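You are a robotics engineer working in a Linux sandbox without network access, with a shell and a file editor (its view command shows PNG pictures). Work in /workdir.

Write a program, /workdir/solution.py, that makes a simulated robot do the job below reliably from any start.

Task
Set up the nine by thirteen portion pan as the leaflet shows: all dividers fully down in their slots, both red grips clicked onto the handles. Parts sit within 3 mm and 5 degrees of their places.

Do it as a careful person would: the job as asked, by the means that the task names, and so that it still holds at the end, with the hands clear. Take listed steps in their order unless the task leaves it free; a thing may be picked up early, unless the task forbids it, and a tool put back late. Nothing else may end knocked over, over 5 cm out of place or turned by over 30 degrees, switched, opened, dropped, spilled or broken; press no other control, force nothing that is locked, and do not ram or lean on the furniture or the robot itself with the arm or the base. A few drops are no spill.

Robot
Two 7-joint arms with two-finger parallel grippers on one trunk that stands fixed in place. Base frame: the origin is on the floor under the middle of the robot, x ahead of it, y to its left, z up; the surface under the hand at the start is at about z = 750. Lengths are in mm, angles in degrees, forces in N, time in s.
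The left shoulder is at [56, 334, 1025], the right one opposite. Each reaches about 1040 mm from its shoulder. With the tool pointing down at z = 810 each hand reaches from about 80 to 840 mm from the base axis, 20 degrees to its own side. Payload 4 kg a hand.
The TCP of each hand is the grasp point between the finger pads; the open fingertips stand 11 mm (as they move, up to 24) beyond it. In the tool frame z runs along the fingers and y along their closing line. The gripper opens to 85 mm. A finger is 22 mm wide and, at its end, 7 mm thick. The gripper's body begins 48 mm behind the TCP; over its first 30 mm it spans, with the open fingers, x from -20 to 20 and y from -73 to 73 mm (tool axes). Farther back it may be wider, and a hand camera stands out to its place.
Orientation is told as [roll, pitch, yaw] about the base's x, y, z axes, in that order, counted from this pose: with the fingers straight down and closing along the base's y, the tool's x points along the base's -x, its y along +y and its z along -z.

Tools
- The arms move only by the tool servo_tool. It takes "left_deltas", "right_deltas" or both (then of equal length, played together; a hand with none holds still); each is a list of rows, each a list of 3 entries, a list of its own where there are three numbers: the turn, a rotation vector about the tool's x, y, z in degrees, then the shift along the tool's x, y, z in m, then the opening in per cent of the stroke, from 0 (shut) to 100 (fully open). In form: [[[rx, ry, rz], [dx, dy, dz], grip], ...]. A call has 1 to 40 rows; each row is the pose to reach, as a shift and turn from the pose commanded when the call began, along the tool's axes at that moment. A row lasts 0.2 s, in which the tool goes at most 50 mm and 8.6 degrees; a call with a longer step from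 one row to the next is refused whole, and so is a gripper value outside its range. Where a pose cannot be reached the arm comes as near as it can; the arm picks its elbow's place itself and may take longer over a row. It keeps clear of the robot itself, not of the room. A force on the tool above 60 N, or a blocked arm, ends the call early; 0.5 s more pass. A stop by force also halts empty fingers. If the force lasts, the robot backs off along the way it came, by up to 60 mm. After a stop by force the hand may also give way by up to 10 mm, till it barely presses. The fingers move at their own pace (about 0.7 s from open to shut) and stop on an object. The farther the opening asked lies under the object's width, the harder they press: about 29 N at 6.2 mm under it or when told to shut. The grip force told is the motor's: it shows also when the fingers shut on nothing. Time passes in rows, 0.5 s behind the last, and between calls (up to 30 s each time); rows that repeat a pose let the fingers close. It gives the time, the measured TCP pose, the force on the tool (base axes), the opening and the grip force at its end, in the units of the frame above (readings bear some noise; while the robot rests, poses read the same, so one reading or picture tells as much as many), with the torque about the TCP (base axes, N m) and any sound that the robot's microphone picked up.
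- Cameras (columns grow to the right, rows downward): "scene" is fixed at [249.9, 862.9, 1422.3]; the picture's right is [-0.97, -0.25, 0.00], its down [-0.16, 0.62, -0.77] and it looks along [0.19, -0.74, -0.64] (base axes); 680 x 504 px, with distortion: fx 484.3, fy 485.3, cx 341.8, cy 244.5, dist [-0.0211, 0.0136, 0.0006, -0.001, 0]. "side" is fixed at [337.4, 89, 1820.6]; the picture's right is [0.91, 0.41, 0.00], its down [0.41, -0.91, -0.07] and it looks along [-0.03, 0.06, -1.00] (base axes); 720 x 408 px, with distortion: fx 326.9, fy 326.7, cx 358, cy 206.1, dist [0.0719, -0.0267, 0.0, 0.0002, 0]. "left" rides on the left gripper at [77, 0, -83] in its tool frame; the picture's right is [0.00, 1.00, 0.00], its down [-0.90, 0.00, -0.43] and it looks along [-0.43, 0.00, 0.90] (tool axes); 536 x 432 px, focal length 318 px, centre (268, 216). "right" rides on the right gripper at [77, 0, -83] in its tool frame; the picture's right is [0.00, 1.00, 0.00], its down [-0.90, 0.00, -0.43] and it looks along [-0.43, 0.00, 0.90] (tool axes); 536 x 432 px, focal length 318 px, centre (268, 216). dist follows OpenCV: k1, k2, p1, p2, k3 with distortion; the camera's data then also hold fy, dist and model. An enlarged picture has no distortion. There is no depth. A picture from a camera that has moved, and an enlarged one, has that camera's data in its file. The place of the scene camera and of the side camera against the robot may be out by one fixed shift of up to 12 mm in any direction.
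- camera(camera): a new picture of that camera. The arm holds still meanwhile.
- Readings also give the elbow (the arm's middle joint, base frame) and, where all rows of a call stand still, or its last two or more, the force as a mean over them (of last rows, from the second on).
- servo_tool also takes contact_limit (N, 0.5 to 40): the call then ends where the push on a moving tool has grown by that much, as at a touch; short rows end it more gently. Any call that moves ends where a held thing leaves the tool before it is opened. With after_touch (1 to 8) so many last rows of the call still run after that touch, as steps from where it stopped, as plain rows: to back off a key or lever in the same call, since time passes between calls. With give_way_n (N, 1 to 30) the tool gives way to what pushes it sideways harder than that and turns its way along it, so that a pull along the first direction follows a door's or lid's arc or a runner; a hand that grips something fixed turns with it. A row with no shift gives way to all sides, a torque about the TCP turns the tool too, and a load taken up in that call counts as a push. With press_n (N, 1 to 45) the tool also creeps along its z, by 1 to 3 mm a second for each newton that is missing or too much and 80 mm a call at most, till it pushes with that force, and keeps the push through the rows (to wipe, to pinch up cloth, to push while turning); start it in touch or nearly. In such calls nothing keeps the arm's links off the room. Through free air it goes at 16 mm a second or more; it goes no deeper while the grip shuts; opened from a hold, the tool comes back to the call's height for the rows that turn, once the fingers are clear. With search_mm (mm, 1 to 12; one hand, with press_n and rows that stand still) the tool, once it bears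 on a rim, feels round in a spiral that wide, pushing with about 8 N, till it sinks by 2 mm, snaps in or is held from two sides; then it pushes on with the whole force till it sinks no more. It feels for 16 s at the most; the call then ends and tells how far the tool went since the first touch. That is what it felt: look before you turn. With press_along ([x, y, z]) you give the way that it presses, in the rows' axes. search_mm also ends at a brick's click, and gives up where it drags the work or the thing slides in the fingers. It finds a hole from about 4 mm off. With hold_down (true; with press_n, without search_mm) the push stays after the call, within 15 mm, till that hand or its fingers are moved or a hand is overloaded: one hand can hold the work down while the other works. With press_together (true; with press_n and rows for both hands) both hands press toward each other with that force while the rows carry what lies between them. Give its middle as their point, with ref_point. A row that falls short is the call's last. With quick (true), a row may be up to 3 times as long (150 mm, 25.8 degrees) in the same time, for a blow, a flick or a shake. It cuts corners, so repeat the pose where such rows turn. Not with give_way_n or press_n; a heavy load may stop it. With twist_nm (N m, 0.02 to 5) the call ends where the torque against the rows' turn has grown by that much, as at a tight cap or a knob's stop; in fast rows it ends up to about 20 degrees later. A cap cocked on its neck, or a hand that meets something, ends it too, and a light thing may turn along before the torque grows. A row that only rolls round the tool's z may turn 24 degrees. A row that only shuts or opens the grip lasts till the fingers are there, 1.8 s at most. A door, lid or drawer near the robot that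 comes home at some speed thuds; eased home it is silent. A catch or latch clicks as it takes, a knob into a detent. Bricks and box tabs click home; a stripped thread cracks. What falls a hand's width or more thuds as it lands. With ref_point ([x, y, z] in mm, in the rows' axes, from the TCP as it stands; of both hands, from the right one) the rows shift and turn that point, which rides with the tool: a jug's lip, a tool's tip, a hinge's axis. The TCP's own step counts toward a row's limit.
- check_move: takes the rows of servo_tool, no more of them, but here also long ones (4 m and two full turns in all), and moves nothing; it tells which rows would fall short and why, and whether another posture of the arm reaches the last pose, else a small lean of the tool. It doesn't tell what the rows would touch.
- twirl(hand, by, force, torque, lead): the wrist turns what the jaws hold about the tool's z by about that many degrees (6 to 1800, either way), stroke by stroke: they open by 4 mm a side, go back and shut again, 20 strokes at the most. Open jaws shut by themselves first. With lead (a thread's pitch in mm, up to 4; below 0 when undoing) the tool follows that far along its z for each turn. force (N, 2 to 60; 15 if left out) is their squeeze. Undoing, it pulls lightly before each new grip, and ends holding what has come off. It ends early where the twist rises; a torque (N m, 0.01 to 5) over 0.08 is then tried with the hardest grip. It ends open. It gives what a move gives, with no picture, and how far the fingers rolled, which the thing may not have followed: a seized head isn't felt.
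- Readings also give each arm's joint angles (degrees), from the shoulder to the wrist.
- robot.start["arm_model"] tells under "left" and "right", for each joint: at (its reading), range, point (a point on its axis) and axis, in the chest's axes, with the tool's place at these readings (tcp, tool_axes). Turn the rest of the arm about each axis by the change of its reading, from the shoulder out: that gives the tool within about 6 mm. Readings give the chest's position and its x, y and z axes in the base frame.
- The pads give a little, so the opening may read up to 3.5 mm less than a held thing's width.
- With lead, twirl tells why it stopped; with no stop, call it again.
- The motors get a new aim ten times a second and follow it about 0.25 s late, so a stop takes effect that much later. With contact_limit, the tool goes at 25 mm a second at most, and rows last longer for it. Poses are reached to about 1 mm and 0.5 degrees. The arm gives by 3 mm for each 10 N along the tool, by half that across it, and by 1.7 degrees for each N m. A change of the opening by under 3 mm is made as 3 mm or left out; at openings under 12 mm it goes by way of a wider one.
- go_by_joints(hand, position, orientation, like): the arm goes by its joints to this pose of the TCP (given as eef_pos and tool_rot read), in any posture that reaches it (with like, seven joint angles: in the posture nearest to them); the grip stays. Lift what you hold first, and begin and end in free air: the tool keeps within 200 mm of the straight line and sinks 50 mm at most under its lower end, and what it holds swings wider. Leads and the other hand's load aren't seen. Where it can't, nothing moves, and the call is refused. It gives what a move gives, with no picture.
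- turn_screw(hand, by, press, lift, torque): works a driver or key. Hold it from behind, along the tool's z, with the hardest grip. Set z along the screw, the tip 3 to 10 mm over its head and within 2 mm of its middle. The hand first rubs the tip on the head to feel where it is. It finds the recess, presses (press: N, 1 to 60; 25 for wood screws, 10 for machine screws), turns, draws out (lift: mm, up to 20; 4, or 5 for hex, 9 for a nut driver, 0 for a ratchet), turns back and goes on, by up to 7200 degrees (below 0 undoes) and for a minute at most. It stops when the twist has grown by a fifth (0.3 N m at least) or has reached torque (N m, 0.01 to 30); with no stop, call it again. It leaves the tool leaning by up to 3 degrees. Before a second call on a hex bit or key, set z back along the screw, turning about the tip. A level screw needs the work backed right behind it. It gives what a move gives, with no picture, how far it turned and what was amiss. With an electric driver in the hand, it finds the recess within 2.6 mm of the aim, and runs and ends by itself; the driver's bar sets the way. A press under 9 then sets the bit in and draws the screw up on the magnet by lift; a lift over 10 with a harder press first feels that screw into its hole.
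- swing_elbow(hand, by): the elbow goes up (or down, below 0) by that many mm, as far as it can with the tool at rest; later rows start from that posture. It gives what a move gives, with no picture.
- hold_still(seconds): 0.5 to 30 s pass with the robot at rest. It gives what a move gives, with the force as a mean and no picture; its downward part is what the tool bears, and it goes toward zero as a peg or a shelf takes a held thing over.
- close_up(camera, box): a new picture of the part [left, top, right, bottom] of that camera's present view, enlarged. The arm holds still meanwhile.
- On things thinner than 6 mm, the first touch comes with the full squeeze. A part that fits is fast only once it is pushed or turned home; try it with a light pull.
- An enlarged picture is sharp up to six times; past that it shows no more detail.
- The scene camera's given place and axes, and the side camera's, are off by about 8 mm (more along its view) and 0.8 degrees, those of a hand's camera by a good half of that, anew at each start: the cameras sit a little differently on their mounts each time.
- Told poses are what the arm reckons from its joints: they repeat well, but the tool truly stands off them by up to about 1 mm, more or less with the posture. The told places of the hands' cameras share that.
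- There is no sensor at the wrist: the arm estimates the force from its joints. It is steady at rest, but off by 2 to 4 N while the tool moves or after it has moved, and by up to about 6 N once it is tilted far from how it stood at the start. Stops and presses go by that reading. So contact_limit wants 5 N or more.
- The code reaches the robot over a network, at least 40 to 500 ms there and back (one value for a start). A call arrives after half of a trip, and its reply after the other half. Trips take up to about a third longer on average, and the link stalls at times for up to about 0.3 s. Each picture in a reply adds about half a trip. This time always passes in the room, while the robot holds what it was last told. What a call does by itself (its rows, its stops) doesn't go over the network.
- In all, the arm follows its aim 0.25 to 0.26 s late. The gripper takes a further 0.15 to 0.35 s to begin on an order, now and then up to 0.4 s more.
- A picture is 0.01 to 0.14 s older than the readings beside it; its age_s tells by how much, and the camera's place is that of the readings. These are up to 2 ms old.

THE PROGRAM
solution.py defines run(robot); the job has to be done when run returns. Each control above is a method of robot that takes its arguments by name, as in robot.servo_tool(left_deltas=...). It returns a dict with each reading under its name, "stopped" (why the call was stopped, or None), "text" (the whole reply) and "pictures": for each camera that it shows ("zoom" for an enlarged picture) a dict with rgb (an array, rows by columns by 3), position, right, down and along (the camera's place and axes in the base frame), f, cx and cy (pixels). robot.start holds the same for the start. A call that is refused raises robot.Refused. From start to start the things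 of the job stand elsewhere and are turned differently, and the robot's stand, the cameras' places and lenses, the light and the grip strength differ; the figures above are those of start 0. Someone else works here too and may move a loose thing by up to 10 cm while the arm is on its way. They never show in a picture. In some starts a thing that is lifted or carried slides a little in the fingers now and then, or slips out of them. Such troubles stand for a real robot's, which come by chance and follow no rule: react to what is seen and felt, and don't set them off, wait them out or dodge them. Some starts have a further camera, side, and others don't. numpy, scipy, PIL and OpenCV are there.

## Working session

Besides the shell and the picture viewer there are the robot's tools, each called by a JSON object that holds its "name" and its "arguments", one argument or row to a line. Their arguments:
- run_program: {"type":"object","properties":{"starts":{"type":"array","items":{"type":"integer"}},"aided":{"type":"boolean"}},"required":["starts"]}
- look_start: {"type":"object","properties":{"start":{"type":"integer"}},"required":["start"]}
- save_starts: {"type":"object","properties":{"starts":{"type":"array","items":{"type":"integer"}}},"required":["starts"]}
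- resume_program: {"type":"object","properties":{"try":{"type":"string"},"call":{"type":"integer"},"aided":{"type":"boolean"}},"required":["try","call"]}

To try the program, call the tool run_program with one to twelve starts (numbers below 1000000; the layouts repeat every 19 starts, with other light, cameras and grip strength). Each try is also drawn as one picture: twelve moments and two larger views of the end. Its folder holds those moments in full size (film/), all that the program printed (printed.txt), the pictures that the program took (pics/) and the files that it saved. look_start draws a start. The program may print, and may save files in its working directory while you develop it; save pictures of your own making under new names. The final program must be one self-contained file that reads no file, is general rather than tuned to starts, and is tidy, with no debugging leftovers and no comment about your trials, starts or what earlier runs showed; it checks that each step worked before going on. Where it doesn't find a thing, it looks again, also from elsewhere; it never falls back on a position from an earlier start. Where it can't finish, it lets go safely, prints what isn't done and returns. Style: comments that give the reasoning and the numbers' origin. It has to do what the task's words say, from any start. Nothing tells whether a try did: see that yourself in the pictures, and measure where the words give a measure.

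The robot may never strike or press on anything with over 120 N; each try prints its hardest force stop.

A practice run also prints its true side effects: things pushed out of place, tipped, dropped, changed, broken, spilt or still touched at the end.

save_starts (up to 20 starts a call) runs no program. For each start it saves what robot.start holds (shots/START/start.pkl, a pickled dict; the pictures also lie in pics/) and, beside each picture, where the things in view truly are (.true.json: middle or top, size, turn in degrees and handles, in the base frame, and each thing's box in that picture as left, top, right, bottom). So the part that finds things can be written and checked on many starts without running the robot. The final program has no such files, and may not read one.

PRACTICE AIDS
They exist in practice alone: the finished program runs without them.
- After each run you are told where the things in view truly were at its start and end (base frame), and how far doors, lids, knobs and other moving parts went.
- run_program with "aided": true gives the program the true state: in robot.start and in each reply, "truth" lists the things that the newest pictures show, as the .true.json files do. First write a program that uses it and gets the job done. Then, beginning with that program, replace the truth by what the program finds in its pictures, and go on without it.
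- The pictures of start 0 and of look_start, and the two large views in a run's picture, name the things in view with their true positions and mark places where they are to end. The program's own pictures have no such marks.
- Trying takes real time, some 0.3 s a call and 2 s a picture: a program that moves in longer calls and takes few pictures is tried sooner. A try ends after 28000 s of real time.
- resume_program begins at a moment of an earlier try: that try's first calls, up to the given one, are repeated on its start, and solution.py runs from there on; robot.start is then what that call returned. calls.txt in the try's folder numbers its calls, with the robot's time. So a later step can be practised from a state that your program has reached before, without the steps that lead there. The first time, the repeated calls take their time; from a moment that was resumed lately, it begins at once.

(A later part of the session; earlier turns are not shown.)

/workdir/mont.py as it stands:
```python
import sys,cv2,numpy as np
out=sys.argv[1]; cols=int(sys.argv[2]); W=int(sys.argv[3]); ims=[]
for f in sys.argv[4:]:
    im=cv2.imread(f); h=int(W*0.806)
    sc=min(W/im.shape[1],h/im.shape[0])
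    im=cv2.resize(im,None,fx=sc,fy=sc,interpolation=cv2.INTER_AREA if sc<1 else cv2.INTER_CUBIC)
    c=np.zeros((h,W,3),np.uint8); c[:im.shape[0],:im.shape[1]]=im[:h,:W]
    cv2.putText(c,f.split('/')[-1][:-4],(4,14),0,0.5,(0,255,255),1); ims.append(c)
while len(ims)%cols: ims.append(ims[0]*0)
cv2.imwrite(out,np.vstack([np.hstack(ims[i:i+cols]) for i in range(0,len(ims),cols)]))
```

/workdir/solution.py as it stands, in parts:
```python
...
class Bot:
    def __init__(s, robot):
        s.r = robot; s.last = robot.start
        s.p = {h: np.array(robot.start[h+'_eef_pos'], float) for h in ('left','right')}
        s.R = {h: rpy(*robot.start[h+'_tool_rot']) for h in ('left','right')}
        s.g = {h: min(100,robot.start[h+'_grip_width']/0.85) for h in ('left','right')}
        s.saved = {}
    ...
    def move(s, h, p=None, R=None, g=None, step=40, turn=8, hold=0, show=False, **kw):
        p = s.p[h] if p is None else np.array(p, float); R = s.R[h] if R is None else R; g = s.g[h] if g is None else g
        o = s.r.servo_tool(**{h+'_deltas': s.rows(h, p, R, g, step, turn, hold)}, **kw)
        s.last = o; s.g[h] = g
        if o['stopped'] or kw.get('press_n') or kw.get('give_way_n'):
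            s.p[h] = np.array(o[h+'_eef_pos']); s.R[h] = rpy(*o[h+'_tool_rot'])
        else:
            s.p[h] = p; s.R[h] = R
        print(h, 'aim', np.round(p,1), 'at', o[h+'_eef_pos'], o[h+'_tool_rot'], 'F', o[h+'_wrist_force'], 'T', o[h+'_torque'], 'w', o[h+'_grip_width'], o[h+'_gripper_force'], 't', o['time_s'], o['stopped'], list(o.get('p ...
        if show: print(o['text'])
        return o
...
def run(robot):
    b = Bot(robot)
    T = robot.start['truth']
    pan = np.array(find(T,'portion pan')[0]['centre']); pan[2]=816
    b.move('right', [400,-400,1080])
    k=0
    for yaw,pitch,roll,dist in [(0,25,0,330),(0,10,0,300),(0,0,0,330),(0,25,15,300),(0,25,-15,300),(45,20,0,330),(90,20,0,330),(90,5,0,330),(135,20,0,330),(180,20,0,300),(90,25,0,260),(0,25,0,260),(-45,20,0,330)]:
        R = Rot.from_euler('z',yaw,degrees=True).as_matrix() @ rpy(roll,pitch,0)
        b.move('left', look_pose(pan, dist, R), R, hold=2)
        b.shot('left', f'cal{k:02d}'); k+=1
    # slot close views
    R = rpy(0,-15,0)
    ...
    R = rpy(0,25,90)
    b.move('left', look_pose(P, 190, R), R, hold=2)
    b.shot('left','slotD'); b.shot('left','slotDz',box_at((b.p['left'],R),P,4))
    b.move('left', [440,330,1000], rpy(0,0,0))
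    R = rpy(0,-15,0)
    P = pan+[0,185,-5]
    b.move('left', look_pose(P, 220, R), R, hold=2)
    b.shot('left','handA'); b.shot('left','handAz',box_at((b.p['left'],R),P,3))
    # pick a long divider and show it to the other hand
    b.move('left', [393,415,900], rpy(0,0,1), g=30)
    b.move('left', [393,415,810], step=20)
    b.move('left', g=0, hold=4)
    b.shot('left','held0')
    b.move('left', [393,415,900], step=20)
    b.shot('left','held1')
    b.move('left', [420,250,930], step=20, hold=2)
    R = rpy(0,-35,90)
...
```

```bash
cd /workdir/runs/003_start0; cut -c1-150 printed.txt | head -24; python3 ../../mont.py /workdir/v/a.png 5 400 cal??.png;  python3 ../../mont.py /workdir/v/b.png 3 640 slotAz.png slotBz.png slotCz.png slotDz.png handAz.png held0.png held1.png long.png longz.png longz2.png short.png shortz.png
```

```text
right aim [ 400. -400. 1080.] at [398.9, -400.6, 1080.5] [0.1, -0.1, 0.0] F [-1.3, -2.6, -0.4] T [0.29, -0.04, -0.07] w 85.2 0.0 t 2.6 None []
left aim [ 479.8  162.  1038.2] at [479.7, 162.1, 1038.2] [0.0, 24.8, 0.0] F [-0.8, -0.2, -0.7] T [0.02, -0.09, 0.03] w 85.2 0.0 t 4.6 None []
left aim [ 429.2  162.  1010. ] at [428.9, 162.5, 1010.3] [-0.2, 10.0, -0.1] F [-1.0, -0.9, -0.4] T [0.03, -0.24, 0.09] w 85.2 0.0 t 6.4 None []
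left aim [ 382.9  162.  1030.9] at [383.3, 162.1, 1031.3] [0.2, 0.1, -0.1] F [-0.9, -1.3, 0.4] T [0.31, -0.27, 0.08] w 85.2 0.1 t 8.0 None []
left aim [ 477.4  113.4 1002.4] at [477.5, 113.2, 1001.9] [14.9, 24.8, -0.1] F [-0.8, 0.4, -0.6] T [-0.07, -0.07, -0.03] w 85.2 0.0 t 10.2 None []
left aim [ 477.4  210.6 1002.4] at [477.1, 210.4, 1002.6] [-15.1, 24.8, 0.2] F [-1.5, -1.6, -0.9] T [0.29, -0.31, 0.14] w 85.2 0.1 t 12.2 None []
left aim [ 456.7  170.7 1040.2] at [456.5, 170.5, 1040.9] [-0.1, 20.0, 45.0] F [-0.3, -1.2, -1.5] T [0.2, -0.12, 0.21] w 85.2 0.0 t 14.7 None []
left aim [ 448.   174.3 1040.2] at [447.9, 174.5, 1040.5] [0.0, 19.8, 90.2] F [-0.8, -1.0, -0.1] T [0.28, -0.28, 0.09] w 85.2 0.1 t 17.1 None []
left aim [ 448.   115.9 1035.7] at [448.1, 115.9, 1035.7] [-0.1, 5.0, 90.1] F [-1.1, 0.4, -0.5] T [0.02, -0.25, 0.14] w 85.2 0.1 t 18.8 None []
left aim [ 439.3  170.7 1040.2] at [439.8, 171.0, 1040.4] [0.0, 20.2, 135.2] F [-0.5, -2.8, -0.3] T [0.41, -0.25, 0.25] w 85.2 0.1 t 21.2 None []
left aim [ 432.8  162.  1010.3] at [433.3, 161.8, 1010.8] [0.1, 20.1, -179.9] F [-1.7, -0.7, 1.5] T [0.11, -0.15, 0.23] w 85.2 0.0 t 23.9 None []
left aim [448.  194.4 968.2] at [448.0, 194.5, 968.6] [0.2, 25.2, 90.0] F [-1.2, -0.6, 0.2] T [0.12, -0.29, 0.11] w 85.2 0.1 t 27.7 None []
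left aim [480.4 162.  968.2] at [480.8, 162.2, 968.6] [-0.1, 25.1, -0.1] F [-1.4, -0.6, -0.2] T [0.0, -0.33, 0.09] w 85.2 0.0 t 31.4 None []
left aim [ 456.7  153.3 1040.2] at [457.4, 152.9, 1040.7] [-0.2, 20.0, -44.9] F [-1.9, -0.4, -0.7] T [0.13, -0.34, 0.06] w 85.2 0.0 t 33.8 None []
left aim [547.5 187.  870. ] at [547.4, 186.9, 870.2] [-0.1, -14.7, 0.1] F [-2.4, -1.1, 1.4] T [0.21, -0.33, 0.14] w 85.2 0.0 t 36.7 None []
left aim [595.1 187.  883.2] at [594.7, 187.0, 883.4] [0.2, 25.1, 0.1] F [-0.7, -0.2, 0.0] T [0.08, -0.13, 0.06] w 85.2 0.0 t 39.4 None []
left aim [445.  312.5 870. ] at [445.3, 311.9, 870.3] [0.0, -14.9, 90.1] F [-0.8, -0.4, -0.4] T [0.1, -0.08, 0.13] w 85.2 0.1 t 43.5 None []
left aim [445.  360.1 883.2] at [445.0, 359.9, 883.7] [0.0, 24.8, 89.8] F [-0.9, -1.8, -0.6] T [0.39, -0.19, 0.09] w 85.2 0.0 t 45.9 None []
left aim [ 440.  330. 1000.] at [440.1, 330.0, 1000.5] [0.1, 0.2, 0.1] F [-0.6, -0.4, -0.2] T [0.12, -0.13, 0.02] w 85.2 0.1 t 49.4 None []
left aim [401.  347.  918.1] at [401.4, 347.1, 918.1] [0.1, -15.0, 0.0] F [-0.4, 0.8, 0.1] T [-0.03, 0.01, 0.2] w 85.2 0.1 t 51.1 None []
left aim [393. 415. 900.] at [393.2, 414.6, 900.1] [-0.2, 0.0, 1.0] F [-1.2, -1.7, 0.3] T [0.4, -0.28, 0.1] w 25.2 0.1 t 53.0 None []
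left aim [393. 415. 810.] at [393.3, 414.6, 810.0] [-0.2, 0.0, 0.9] F [0.1, -1.7, 0.8] T [0.25, -0.06, 0.1] w 25.2 0.0 t 54.7 None []
left aim [393. 415. 810.] at [393.1, 414.8, 809.6] [-0.2, 0.0, 1.0] F [-0.1, -1.5, 0.9] T [0.21, -0.05, 0.08] w 2.0 23.1 t 56.9 None []
left aim [393. 415. 900.] at [392.9, 415.3, 900.3] [-0.2, 0.0, 1.0] F [-0.8, -1.6, -0.8] T [0.23, -0.19, 0.14] w 2.0 23.1 t 58.8 None []
```

View /workdir/v/a.png

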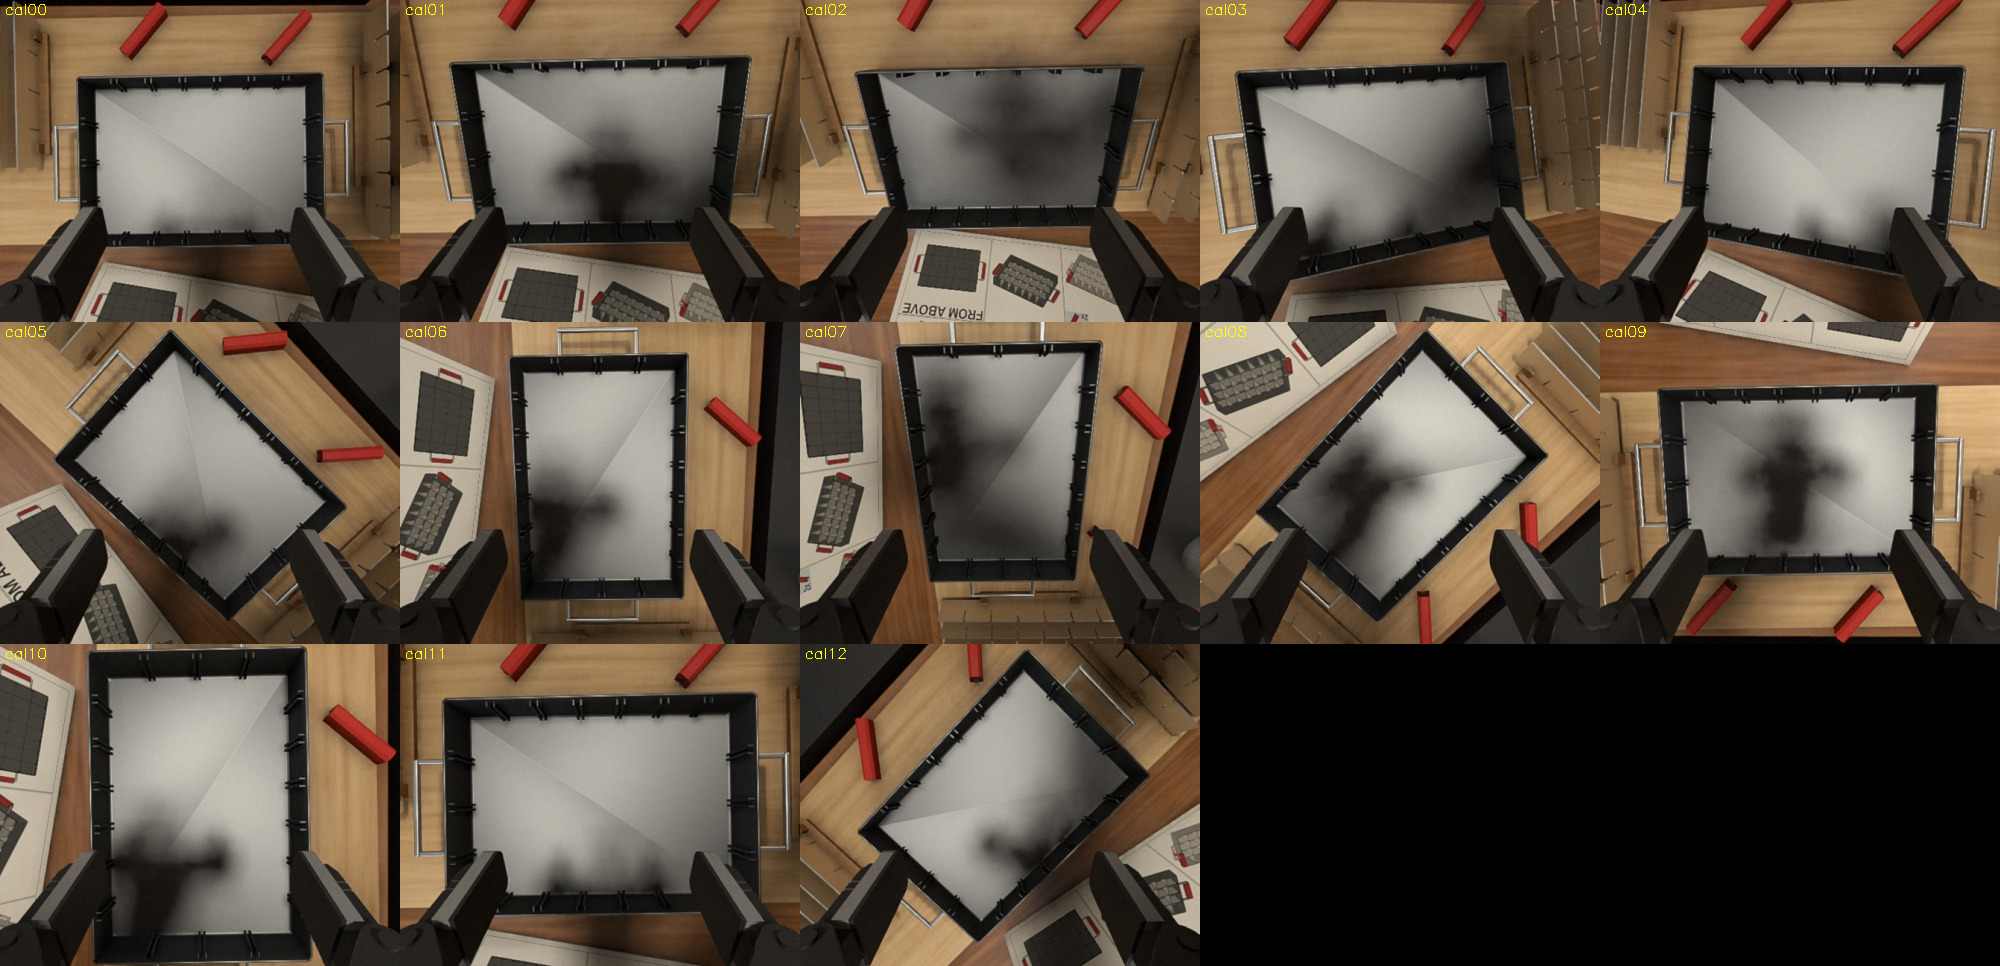

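View /workdir/v/b.png

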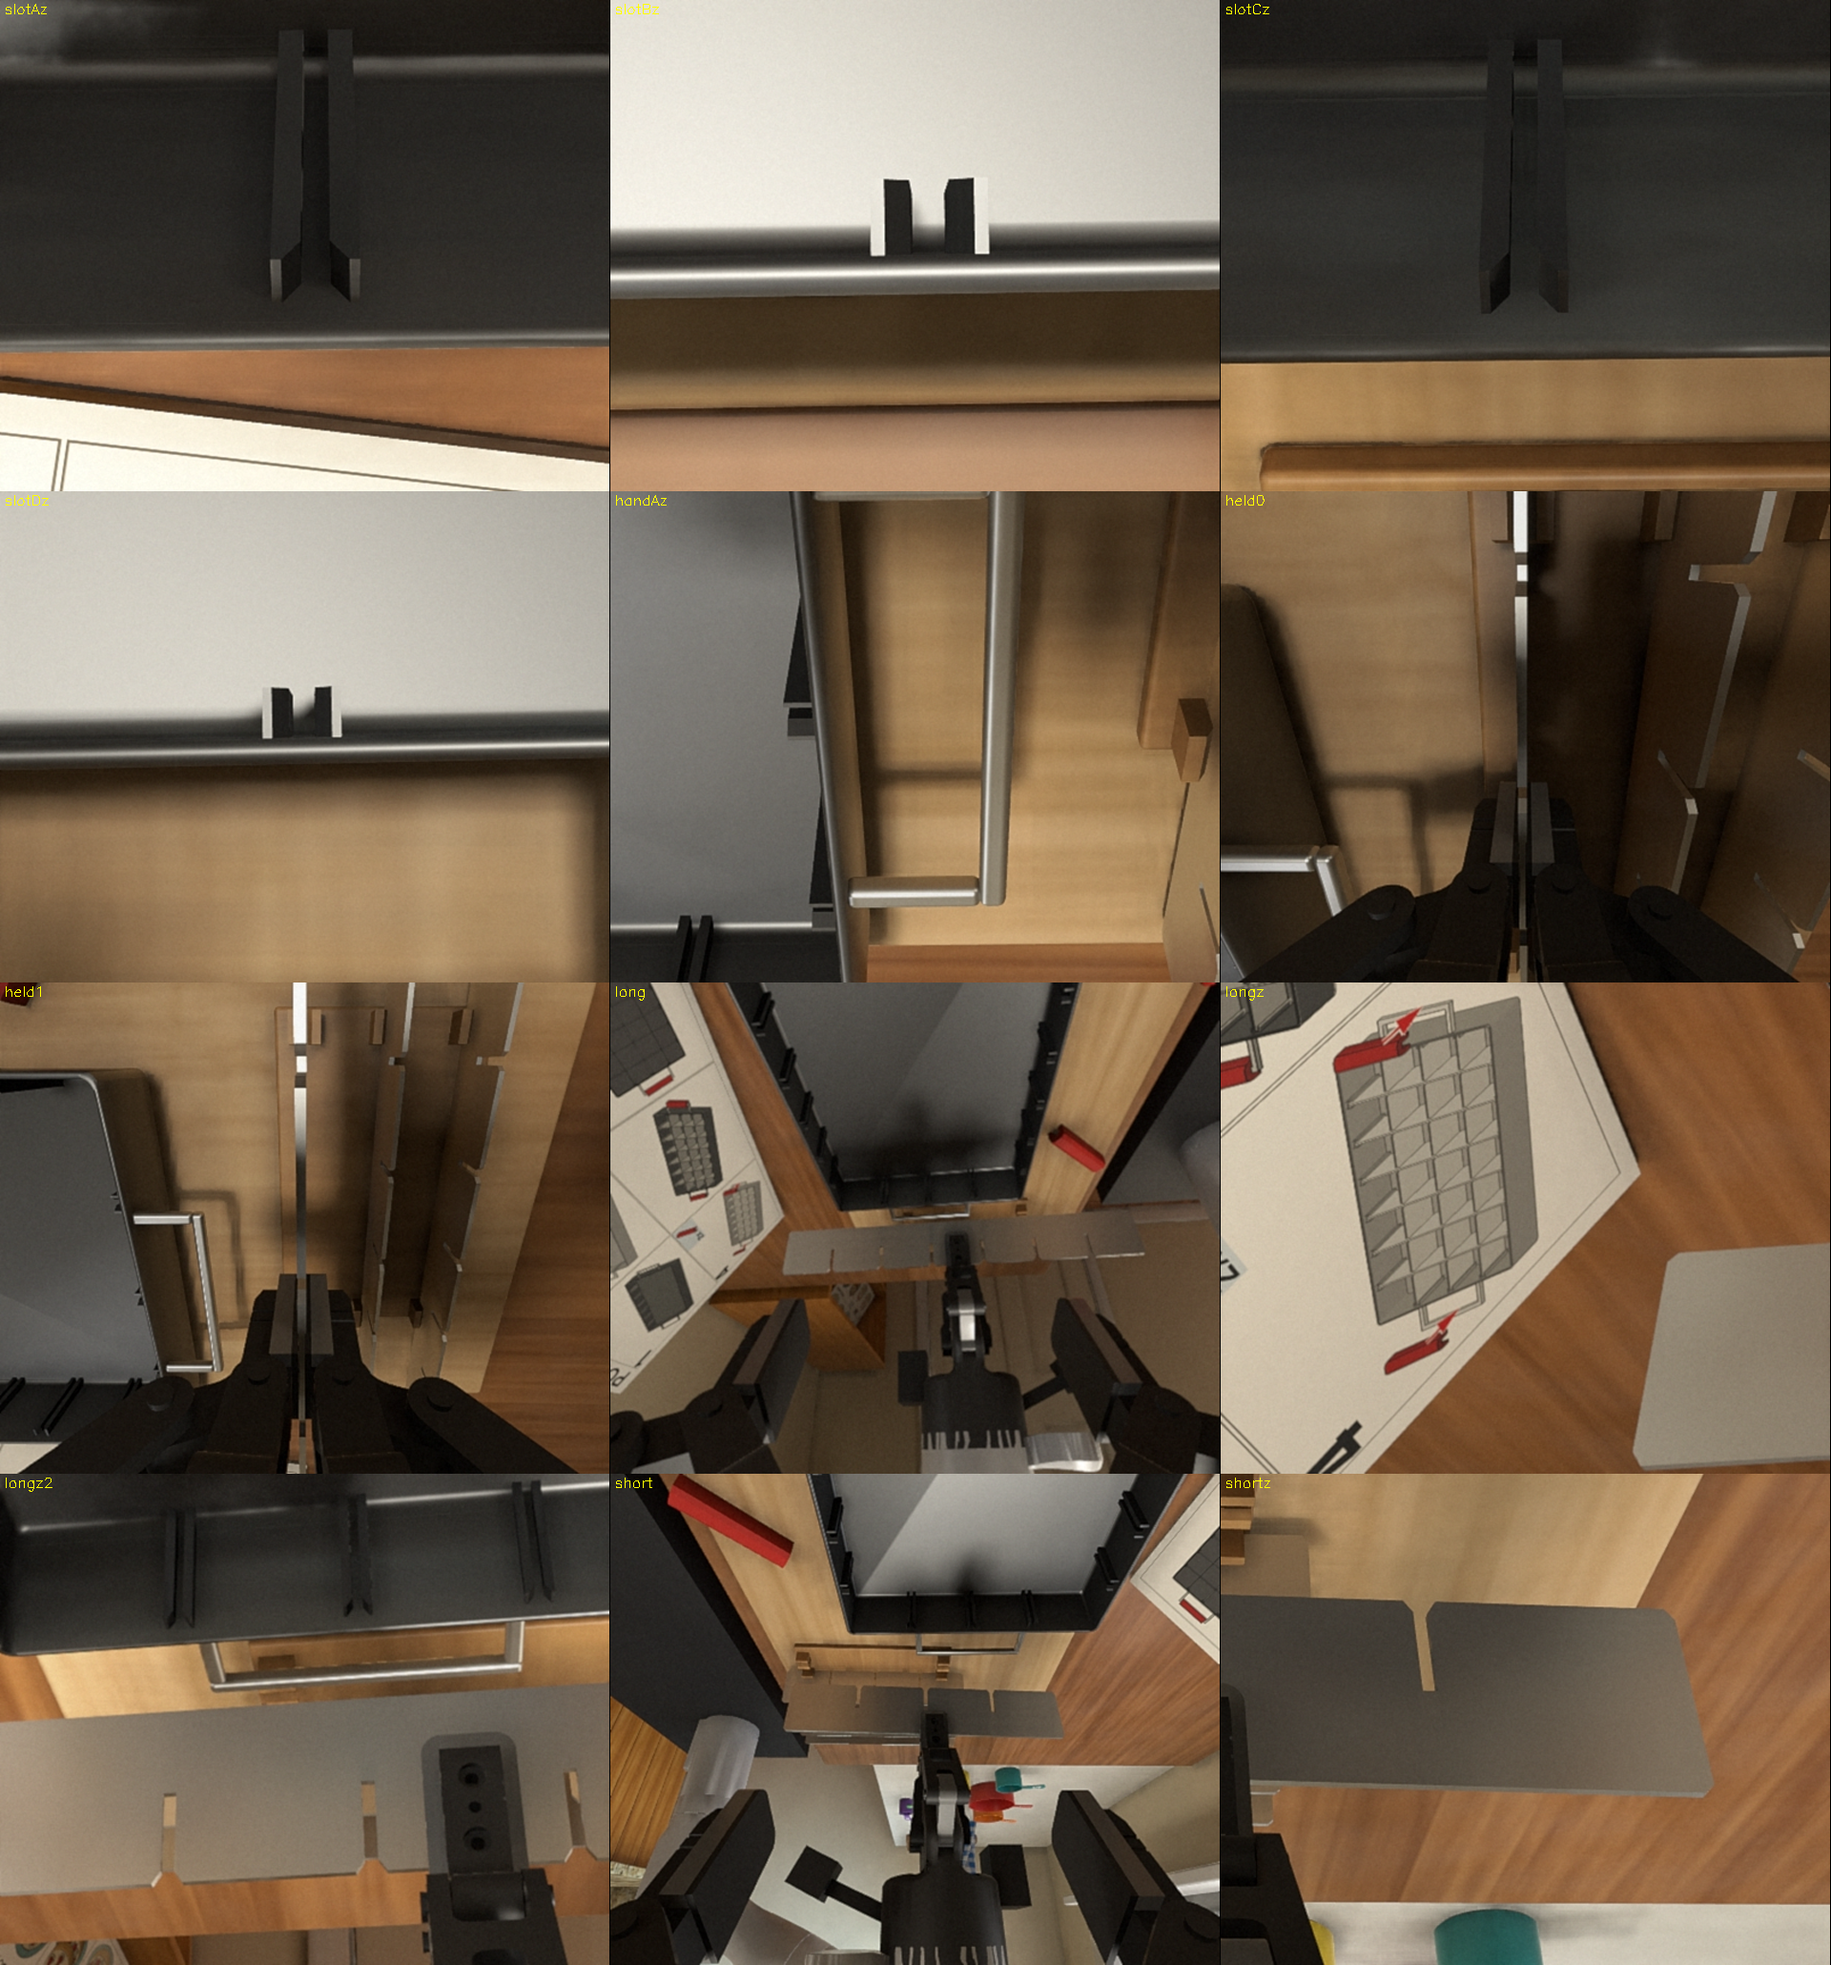

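```bash
cd /workdir; cat > fit0.py <<'EOF'
import numpy as np, cv2, pickle, glob
from scipy.spatial.transform import Rotation as Rot
from scipy.ndimage import map_coordinates, gaussian_filter1d
from scipy.optimize import least_squares
class View:
    def __init__(s,pic):
        s.rgb=pic['rgb']; s.c=np.array(pic['position']); s.A=np.array([pic['right'],pic['down'],pic['along']]); s.f=pic['f']; s.cx=pic['cx']; s.cy=pic['cy']
    def cam(s,m):
        return s.c+s.A.T@m[:3], Rot.from_rotvec(m[3:6],degrees=True).as_matrix()@s.A
    def proj(s,P,m):
        c,A=s.cam(m); q=(np.asarray(P)-c)@A.T
        return np.stack([s.cx+s.f*q[...,0]/q[...,2], s.cy+s.f*q[...,1]/q[...,2]],-1), q[...,2]
    def ray(s,uv,m):
        c,A=s.cam(m); return c, np.array([(uv[0]-s.cx)/s.f,(uv[1]-s.cy)/s.f,1])@A
def load(f): return View(pickle.load(open(f,'rb'))['pic'])
def rz(a): return Rot.from_euler('z',a,degrees=True).as_matrix()
def rim(hx,hy):
    P=[];N=[]
    for sg in (-1,1):
        for t in np.arange(-150,151,6.): P.append([sg*hx,t,0]);N.append([sg,0,0])
        for t in np.arange(-102,103,6.): P.append([t,sg*hy,0]);N.append([0,sg,0])
    return np.array(P),np.array(N,float)
def world(P,q): return P@rz(q[3]).T+q[:3]
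def measure(v,m,q,hx,hy,rng,off=0.0):
    P,N=rim(hx,hy); W=world(P,q); T=np.cross([0,0,1],N)@rz(q[3]).T
    uv,d=v.proj(W,m); t=v.proj(W+T,m)[0]-uv; t/=np.linalg.norm(t,axis=1)[:,None]
    n=np.stack([t[:,1],-t[:,0]],1); o=v.proj(W+N@rz(q[3]).T,m)[0]-uv; n*=np.sign((n*o).sum(1))[:,None]
    img=v.rgb.astype(np.float32); F=img[...,0]-img[...,2]
    s=np.arange(-rng-3,rng+3.01,.25); al=np.arange(-2,3)
    X=uv[:,None,None]+s[None,:,None,None]*n[:,None,None]+al[None,None,:,None]*t[:,None,None]
    pr=map_coordinates(F,[X[...,1]+off,X[...,0]+off],order=1,cval=np.nan).mean(2)
    g=gaussian_filter1d(pr,3,axis=1,order=1)[:,12:-12]*4; s=s[12:-12]
    ok=np.isfinite(g).all(1); g=np.nan_to_num(g); k=g.argmax(1); st=g.max(1); ok&=(st>4)&(k>0)&(k<len(s)-1)
    k=np.clip(k,1,len(s)-2); i=np.arange(len(k)); a,b,c=g[i,k-1],g[i,k],g[i,k+1]
    e=s[k]+.25*.5*(a-c)/np.minimum(a-2*b+c,-1e-6)
    return ok,uv+e[:,None]*n,n
if __name__=='__main__':
  V=[load(f) for f in sorted(glob.glob('runs/003_start0/cal*.pkl'))]
  for off in (0,-0.5):
    x=np.r_[np.zeros(6),448,162,814.5,1,117.3,168,np.zeros(6*len(V))]
    for rng in (12,8,4,2,2):
        M=[measure(v,x[:6]+x[12+6*i:18+6*i],x[6:10],x[10],x[11],rng,off) for i,v in enumerate(V)]
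        def res(x,split=False):
            P=world(rim(x[10],x[11])[0],x[6:10])
            r=[((v.proj(P,x[:6]+x[12+6*i:18+6*i])[0]-p)*n).sum(1)[ok] for i,(v,(ok,p,n)) in enumerate(zip(V,M))]
            if split: return r
            return np.concatenate(r+[x[12:]*np.tile([1,1,1,5,5,5],len(V))*1.0])
        x=least_squares(res,x,loss='soft_l1',f_scale=.3,max_nfev=15).x
    np.set_printoptions(precision=2,suppress=True,linewidth=150)
    print(off,x[:12]); print(x[12:].reshape(-1,6)); print([ (len(r),round(float(np.median(abs(r))),2)) for r in res(x,True)])
  np.save('cal0.npy',x)
EOF
python3 fit0.py
```

```text
0 [  1.7    1.67  10.68  -0.32   0.35   0.17 447.85 162.62 813.33   1.21 117.02 167.36]
[[ 0.04 -0.01 -0.09  0.    0.02 -0.  ]
 [-0.06  0.1   0.03 -0.    0.    0.02]
 [ 0.09  1.14  0.32 -0.16  0.    0.05]
 [-0.31 -0.01 -0.08  0.05 -0.   -0.01]
 [ 0.09 -0.    0.12  0.03  0.03  0.02]
 [ 0.12 -0.03  0.04  0.01 -0.   -0.03]
 [ 0.12 -0.11 -0.05  0.    0.01 -0.03]
 [ 0.04 -0.33  0.01  0.01 -0.03  0.02]
 [-0.    0.07 -0.2  -0.03 -0.03 -0.01]
 [-0.17 -0.04  0.14 -0.04 -0.05 -0.01]
 [-0.    0.06 -0.14 -0.01  0.01 -0.01]
 [ 0.11  0.08  0.03  0.01  0.06  0.  ]
 [-0.16 -0.2  -0.08  0.03 -0.    0.  ]]
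[(148, 0.08), (154, 0.08), (159, 0.16), (147, 0.08), (153, 0.06), (162, 0.08), (172, 0.08), (170, 0.06), (162, 0.06), (152, 0.06), (91, 0.08), (147, 0.09), (155, 0.08)]
-0.5 [  1.29   1.27  10.77  -0.34   0.36   0.17 447.83 162.58 813.16   1.21 117.06 167.42]
[[ 0.   -0.03 -0.11  0.01  0.02 -0.  ]
 [-0.08  0.16  0.05 -0.02 -0.    0.02]
 [ 0.08  1.33  0.34 -0.2   0.01  0.05]
 [-0.3  -0.01 -0.04  0.05  0.    0.01]
 [ 0.19  0.02  0.06  0.03  0.04  0.01]
 [ 0.1  -0.08  0.03  0.01 -0.   -0.02]
 [ 0.1  -0.14 -0.06  0.    0.01 -0.03]
 [ 0.05 -0.24  0.04 -0.01 -0.03  0.  ]
 [-0.01  0.03 -0.21 -0.03 -0.04 -0.02]
 [-0.17 -0.02  0.15 -0.03 -0.06 -0.  ]
 [ 0.03  0.07 -0.14  0.   -0.   -0.01]
 [ 0.11  0.1   0.03  0.02  0.05  0.  ]
 [-0.2  -0.23 -0.09  0.04 -0.    0.  ]]
[(148, 0.08), (154, 0.08), (159, 0.17), (147, 0.08), (153, 0.06), (162, 0.08), (172, 0.08), (170, 0.06), (162, 0.06), (152, 0.06), (91, 0.07), (147, 0.09), (155, 0.08)]
```

```bash
cd /workdir; cat > t1.py <<'EOF'
from fit0 import *
np.set_printoptions(precision=2,suppress=True,linewidth=150)
V=[load(f) for f in sorted(glob.glob('runs/003_start0/cal*.pkl'))]; 
x=np.load('cal0.npy')
M=[measure(v,x[:6]+x[12+6*i:18+6*i],x[6:10],x[10],x[11],2,-.5) for i,v in enumerate(V)]
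def res(x):
    P=world(rim(x[10],x[11])[0],x[6:10])
    for v in V: v.f=318.1+x[-3]; v.cx=268+x[-2]; v.cy=216+x[-1]
    r=[((v.proj(P,x[:6]+x[12+6*i:18+6*i])[0]-p)*n).sum(1)[ok] for i,(v,(ok,p,n)) in enumerate(zip(V,M)) if i!=2]
    return np.concatenate(r+[x[12:-3]*np.tile([1,1,1,5,5,5],len(V))*1.0])
y=least_squares(res,np.r_[x,0,0,0],loss='soft_l1',f_scale=.3,max_nfev=25).x
print(y[:12],y[-3:])
# orthophotos
def ortho(v,m,q,z,ext,sc):
    xs=np.arange(ext[0],ext[1],1/sc); ys=np.arange(ext[2],ext[3],1/sc)
    Y,X=np.meshgrid(ys,xs); P=np.stack([X,Y,X*0+z-q[2]],-1)
    uv=v.proj(world(P,q),m)[0].astype(np.float32)-.5
    im=cv2.remap(v.rgb,uv[...,0],uv[...,1],cv2.INTER_CUBIC)[...,::-1].copy()
    return im
for v in V: v.f=318.1; v.cx=268; v.cy=216
q=x[6:10]
ims=[]
for i in (11,10):
    im=ortho(V[i],x[:6]+x[12+6*i:18+6*i],q,806.5,(-125,125,-215,215),4)
    im=(255*(im/255)**.6).astype(np.uint8)
    for k in range(6):
        for sg in (-1,1): cv2.circle(im,(int((215+(k-2.5)*330/7)*4),int((125+sg*111)*4)),2,(0,0,255),-1)
    for k in range(3):
        for sg in (-1,1): cv2.circle(im,(int((215+sg*162)*4),int((125+(k-1)*229/4)*4)),2,(0,0,255),-1)
    for sg in (-1,1):
        for a in (-52,0,52): cv2.circle(im,(int((215+sg*200)*4),int((125+a)*4)),2,(0,0,255),-1)
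    ims.append(im)
cv2.imwrite('v/a.png',ims[0])
EOF
python3 t1.py
```

```text
[  1.49   1.87   9.94  -0.32   0.36   0.07 447.94 162.59 814.29   1.12 117.36 167.86] [-1.19  0.28  0.64]
```

View /workdir/v/a.png

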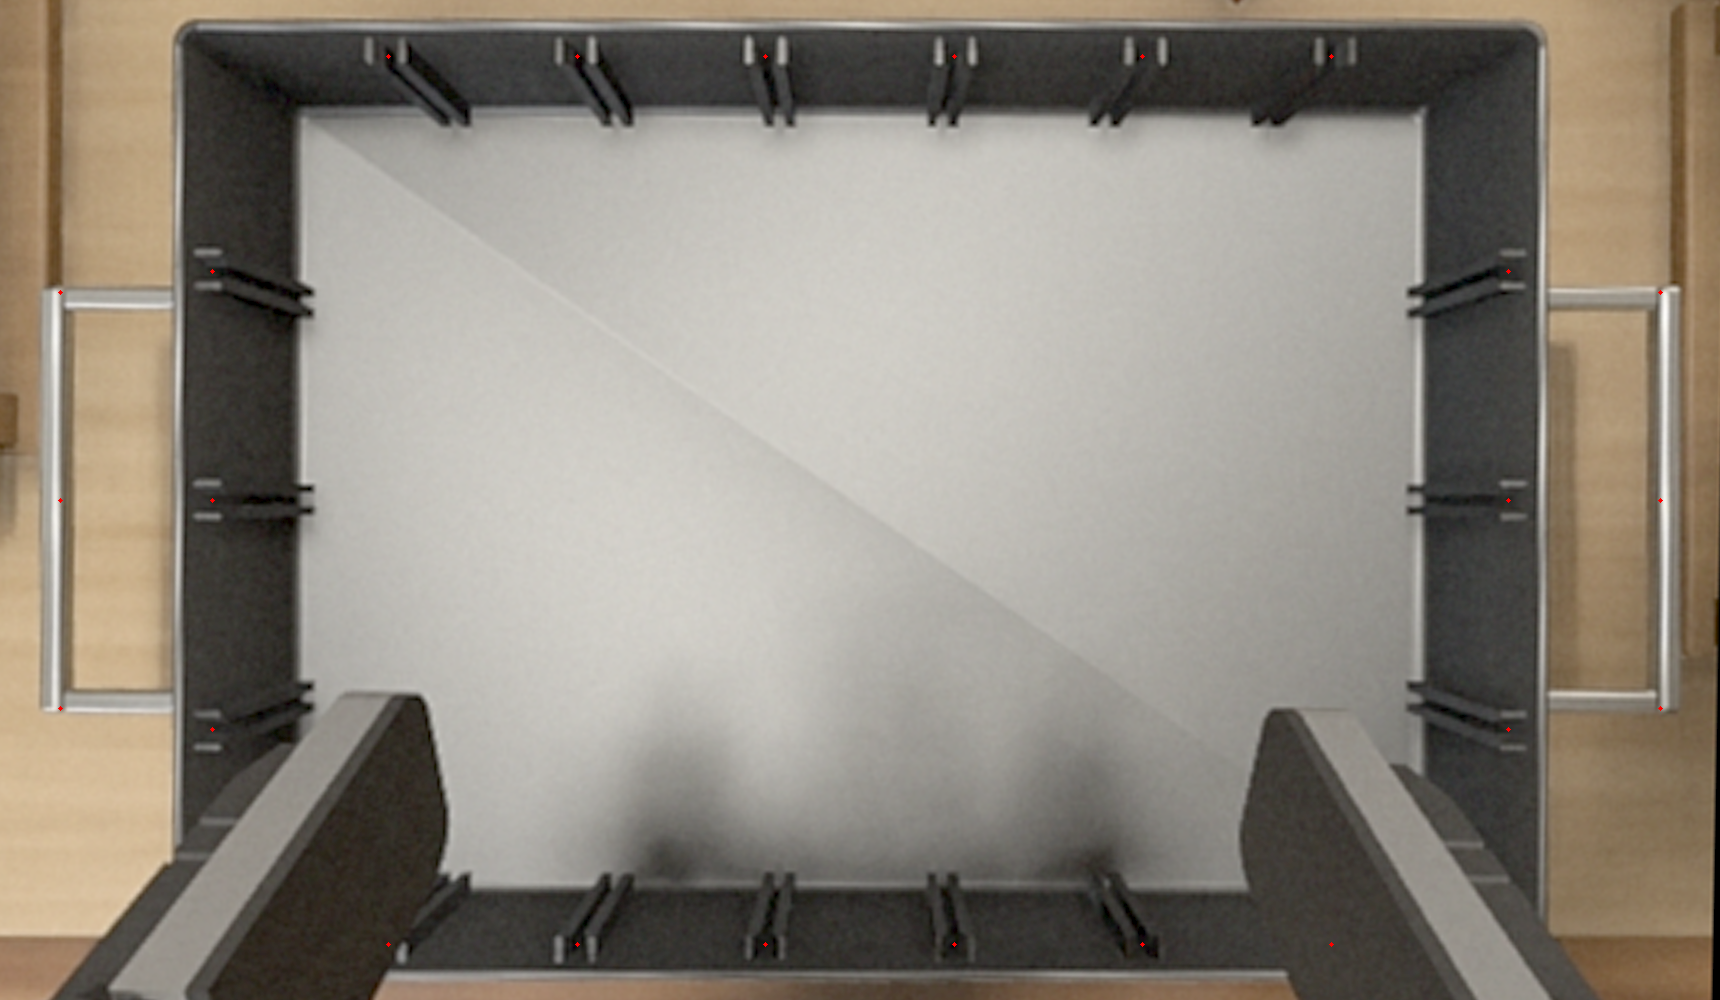

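```bash
cd /workdir; cat > aid1.py <<'EOF'
import numpy as np, cv2, pickle
from scipy.spatial.transform import Rotation as Rot
R0 = np.diag([-1.0, 1.0, -1.0]); UP=np.array([0,0,1.0])
CAM_P = np.array([77.0, 0, -83.0])
def rpy(r, p, y): return Rot.from_euler('xyz', [r, p, y], degrees=True).as_matrix() @ R0
def pose(yaw, tilt=0): return rpy(0,tilt,yaw)
def unit(a): return np.array([np.cos(np.radians(a)),np.sin(np.radians(a)),0])
N=[0]
class Hand:
    def __init__(s, robot, name):
        s.r=robot; s.name=name; s.side=1 if name=='left' else -1
        s.read(robot.start); s.p=s.mp; s.R=s.mR; s.g=100
    def read(s,o):
        s.o=o; s.mp=np.array(o[s.name+'_eef_pos'],float); s.mR=rpy(*o[s.name+'_tool_rot']); s.F=np.array(o[s.name+'_wrist_force']); s.w=o[s.name+'_grip_width']
    def span(s,p,R): return np.linalg.norm(p-310*R[:,2]-[60,330*s.side,1025])
    def move(s, p=None, R=None, g=None, step=40, turn=8, hold=0, tag='', contact=False, **kw):
        p = s.p if p is None else np.array(p, float); R = s.R if R is None else R; g = s.g if g is None else g
        dp = s.R.T @ (p - s.p); rv = Rot.from_matrix(s.R.T @ R).as_rotvec(degrees=True)
        n = int(max(1, np.ceil(np.linalg.norm(dp)/step), np.ceil(np.linalg.norm(rv)/turn)))
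        rows = [[list(rv*k/n), list(dp*k/n/1000), g] for k in range(1, n+1)]; rows += [rows[-1]]*hold
        o = s.r.servo_tool(**{s.name+'_deltas': rows}, **kw); s.read(o); s.g=g
        e=s.mp-p; er=Rot.from_matrix(s.mR@R.T).as_rotvec(degrees=True)
        s.p,s.R=p,R
        if o['stopped'] or kw.get('press_n') or (not contact and (np.linalg.norm(e)>3 or np.linalg.norm(er)>1.2)): s.p,s.R=s.mp,s.mR; tag+=' RESYNC'
        extra=[l for l in o['text'].split('\n') if not l.startswith(('left','right','chest','time_s'))]
        print(f"{o['time_s']:6.1f} {s.name[0]} {tag:10s}", np.round(p,1), 'e',np.round(e,1),np.round(er,1),'F',s.F,'w',s.w,o[s.name+'_gripper_force'],'q',np.round(o[s.name+'_joint angles']).astype(int), o['stopped'] or '', extra or '')
        return o
    def shot(s,name,box=None):
        o = s.r.camera(camera=s.name) if box is None else s.r.close_up(camera=s.name, box=box)
        pic = o['pictures'][s.name if box is None else 'zoom']
        N[0]+=1
        pickle.dump({'pic':pic,'truth':o.get('truth'),'p':s.mp,'R':s.mR,'hand':s.name,'w':s.w}, open(f'{N[0]:03d}_{name}.pkl','wb'))
        s.truth=o.get('truth'); return pic
    def view(s,cam,yaw,tilt,name):
        R=pose(yaw,tilt); s.move(np.array(cam,float)-R@CAM_P,R,100,hold=1,tag=name); return s.shot(name)
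def find(truth, name): return [t for t in truth if t['name']==name]
def tell(h,name,P):
    c=find(h.truth,name)
    if c:
        t=min(c,key=lambda t:np.linalg.norm(t['centre']-P)); print('      truth',name,'off',np.round(t['centre']-P,1),'yaw',t['yaw'],'tilt',t['tilt'])
def run(robot):
    L,Rr=Hand(robot,'left'),Hand(robot,'right')
    T=robot.start['truth']
    pan=np.array(find(T,'portion pan')[0]['centre'])
    longs=sorted([np.array(t['centre']) for t in find(T,'long divider')],key=lambda c:c[1])
    shorts=sorted([np.array(t['centre']) for t in find(T,'short divider')],key=lambda c:-c[1])
    d=np.mean(longs,0)-np.mean(shorts,0); a=np.degrees(np.arctan2(d[1],d[0])-np.arctan2(618,58.5)); print('yaw',a)
    ex,ey=unit(a),unit(a+90)
    def park(h): h.move([430,470*h.side,1050],pose(180*h.side,0),tag='park')
    for h in (Rr,L):
        h.move([450,400*h.side,1080],pose(90*h.side,0)); park(h)
    for h in (Rr,L):
        sd=h.side
        if h is L: h.view([540,80,1300],180,25,'over')
        h.view([pan[0],pan[1]+50*sd,1130],180*sd,25,'cal'); h.view([pan[0]+50,pan[1]+60*sd,1060],180*sd,10,'cal')
        h.view([pan[0]-30,pan[1]+20*sd,1130],135*sd,25,'cal'); h.view([pan[0]-30,pan[1],1110],90*sd,25,'cal')
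        c=np.mean(longs if h is L else shorts,0)
        h.view([c[0],c[1],1130],180*sd,25,'rack')
        park(h)
    def divider(h,c,slot,yaw0,yaw1,off,name):
        for tilt in (0,5,10,15,20,25):
            if max(h.span(c+UP*120,pose(yaw0,tilt))  ,h.span(slot+UP*120,pose(yaw1,tilt)))<690: break
        print('==',name,h.name,'tilt',tilt)
        Ra,Rb=pose(yaw0,tilt),pose(yaw1,tilt)
        def tcp(top,yaw,R): return top-unit(yaw)*off-UP*22-R[:,2]*24
        A=tcp(np.r_[c[:2],816],yaw0,Ra); B=tcp(np.r_[slot[:2],810],yaw1,Rb)
        h.move(A+UP*110,Ra,100,tag='hover',hold=1); h.shot('hover')
        h.move(A+UP*40,g=19,tag='pre'); h.move(A,step=15,tag='down',contact_limit=10); h.move(g=0,tag='shut',contact=True)
        h.shot('shut'); tell(h,name,c)
        h.move(A+UP*80,step=15,tag='lift'); h.shot('lift'); tell(h,name,c+UP*80)
        h.move(B+UP*86,Rb,step=30,tag='carry',hold=1); 
        h.move(B+UP*58,step=15,tag='above',hold=1); h.shot('above'); tell(h,name,np.r_[slot[:2],787+58])
        h.move(B+UP*6,step=4,contact_limit=10,tag='in',contact=True)
        h.move(B-UP*5,step=1,contact_limit=10,tag='seat',contact=True)
        h.move(g=19,tag='open',contact=True); h.move(h.p+UP*100,tag='up'); h.move(g=100); h.shot('after'); tell(h,name,np.r_[slot[:2],787]); tell(h,'portion pan',pan)
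    for k in range(3): divider(L,longs[k],pan+ex*57.25*(1-k),180+a,90+a,0,'long divider')
    cur=L
    for k in range(6):
        slot=pan+ey*330/7*(2.5-k)
        h=Rr if Rr.span(slot+UP*120+ex*28,pose(180,15))<690 else L
        if h is not cur: park(cur); cur=h
        divider(h,shorts[k],slot,180+a,180+a,28.6,'short divider')
    park(cur)
    L.view([pan[0]-150,pan[1],1250],180,25,'grips')
    grips=sorted(find(L.truth,'silicone grip'),key=lambda t:-t['centre'][1]); park(L)
    for h,t in zip((L,Rr),grips):
        c=np.array(t['centre']); y=(t['yaw']+90-90-(-20*h.side))%180+90-20*h.side
        y=t['yaw']+90; y=(y-(180-20*h.side)+90)%180-90+180-20*h.side
        A=np.r_[c[:2],766+22.5]
        h.move(A+UP*110,pose(y),100,tag='hover',hold=1); h.shot('ghover'); tell(h,'silicone grip',c)
        h.move(A+UP*40,g=45); h.move(A,step=15,contact_limit=10,tag='down'); h.move(g=0,tag='shut',contact=True); h.shot('gshut')
        h.move(A+UP*90,step=20,tag='lift'); h.shot('glift'); tell(h,'silicone grip',c+UP*90)
        B=pan+ey*200*h.side; B[2]=A[2]+(811.5-762)
        h.move(B+UP*40,pose(180+a),step=30,tag='carry'); h.move(B+UP*8,step=15,tag='above',hold=1); h.shot('gabove'); tell(h,'silicone grip',B-UP*17.5)
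        for dz in (0,-3,-6,-9,-12,-15,-18):
            o=h.move(B+UP*dz,step=1,tag='press',contact=True,hold=2)
            if h.F[2]>25: break
        h.shot('gpress'); tell(h,'silicone grip',B-UP*17.5); tell(h,'portion pan',pan)
        h.move(g=36,contact=True); h.move(h.p+UP*100); h.move(g=100); h.shot('gafter');  tell(h,'silicone grip',B-UP*17.5); tell(h,'portion pan',pan)
        park(h)
    L.view([pan[0],pan[1],1130],180,25,'end')
EOF
cp aid1.py solution.py
```

```text
(no output)
```

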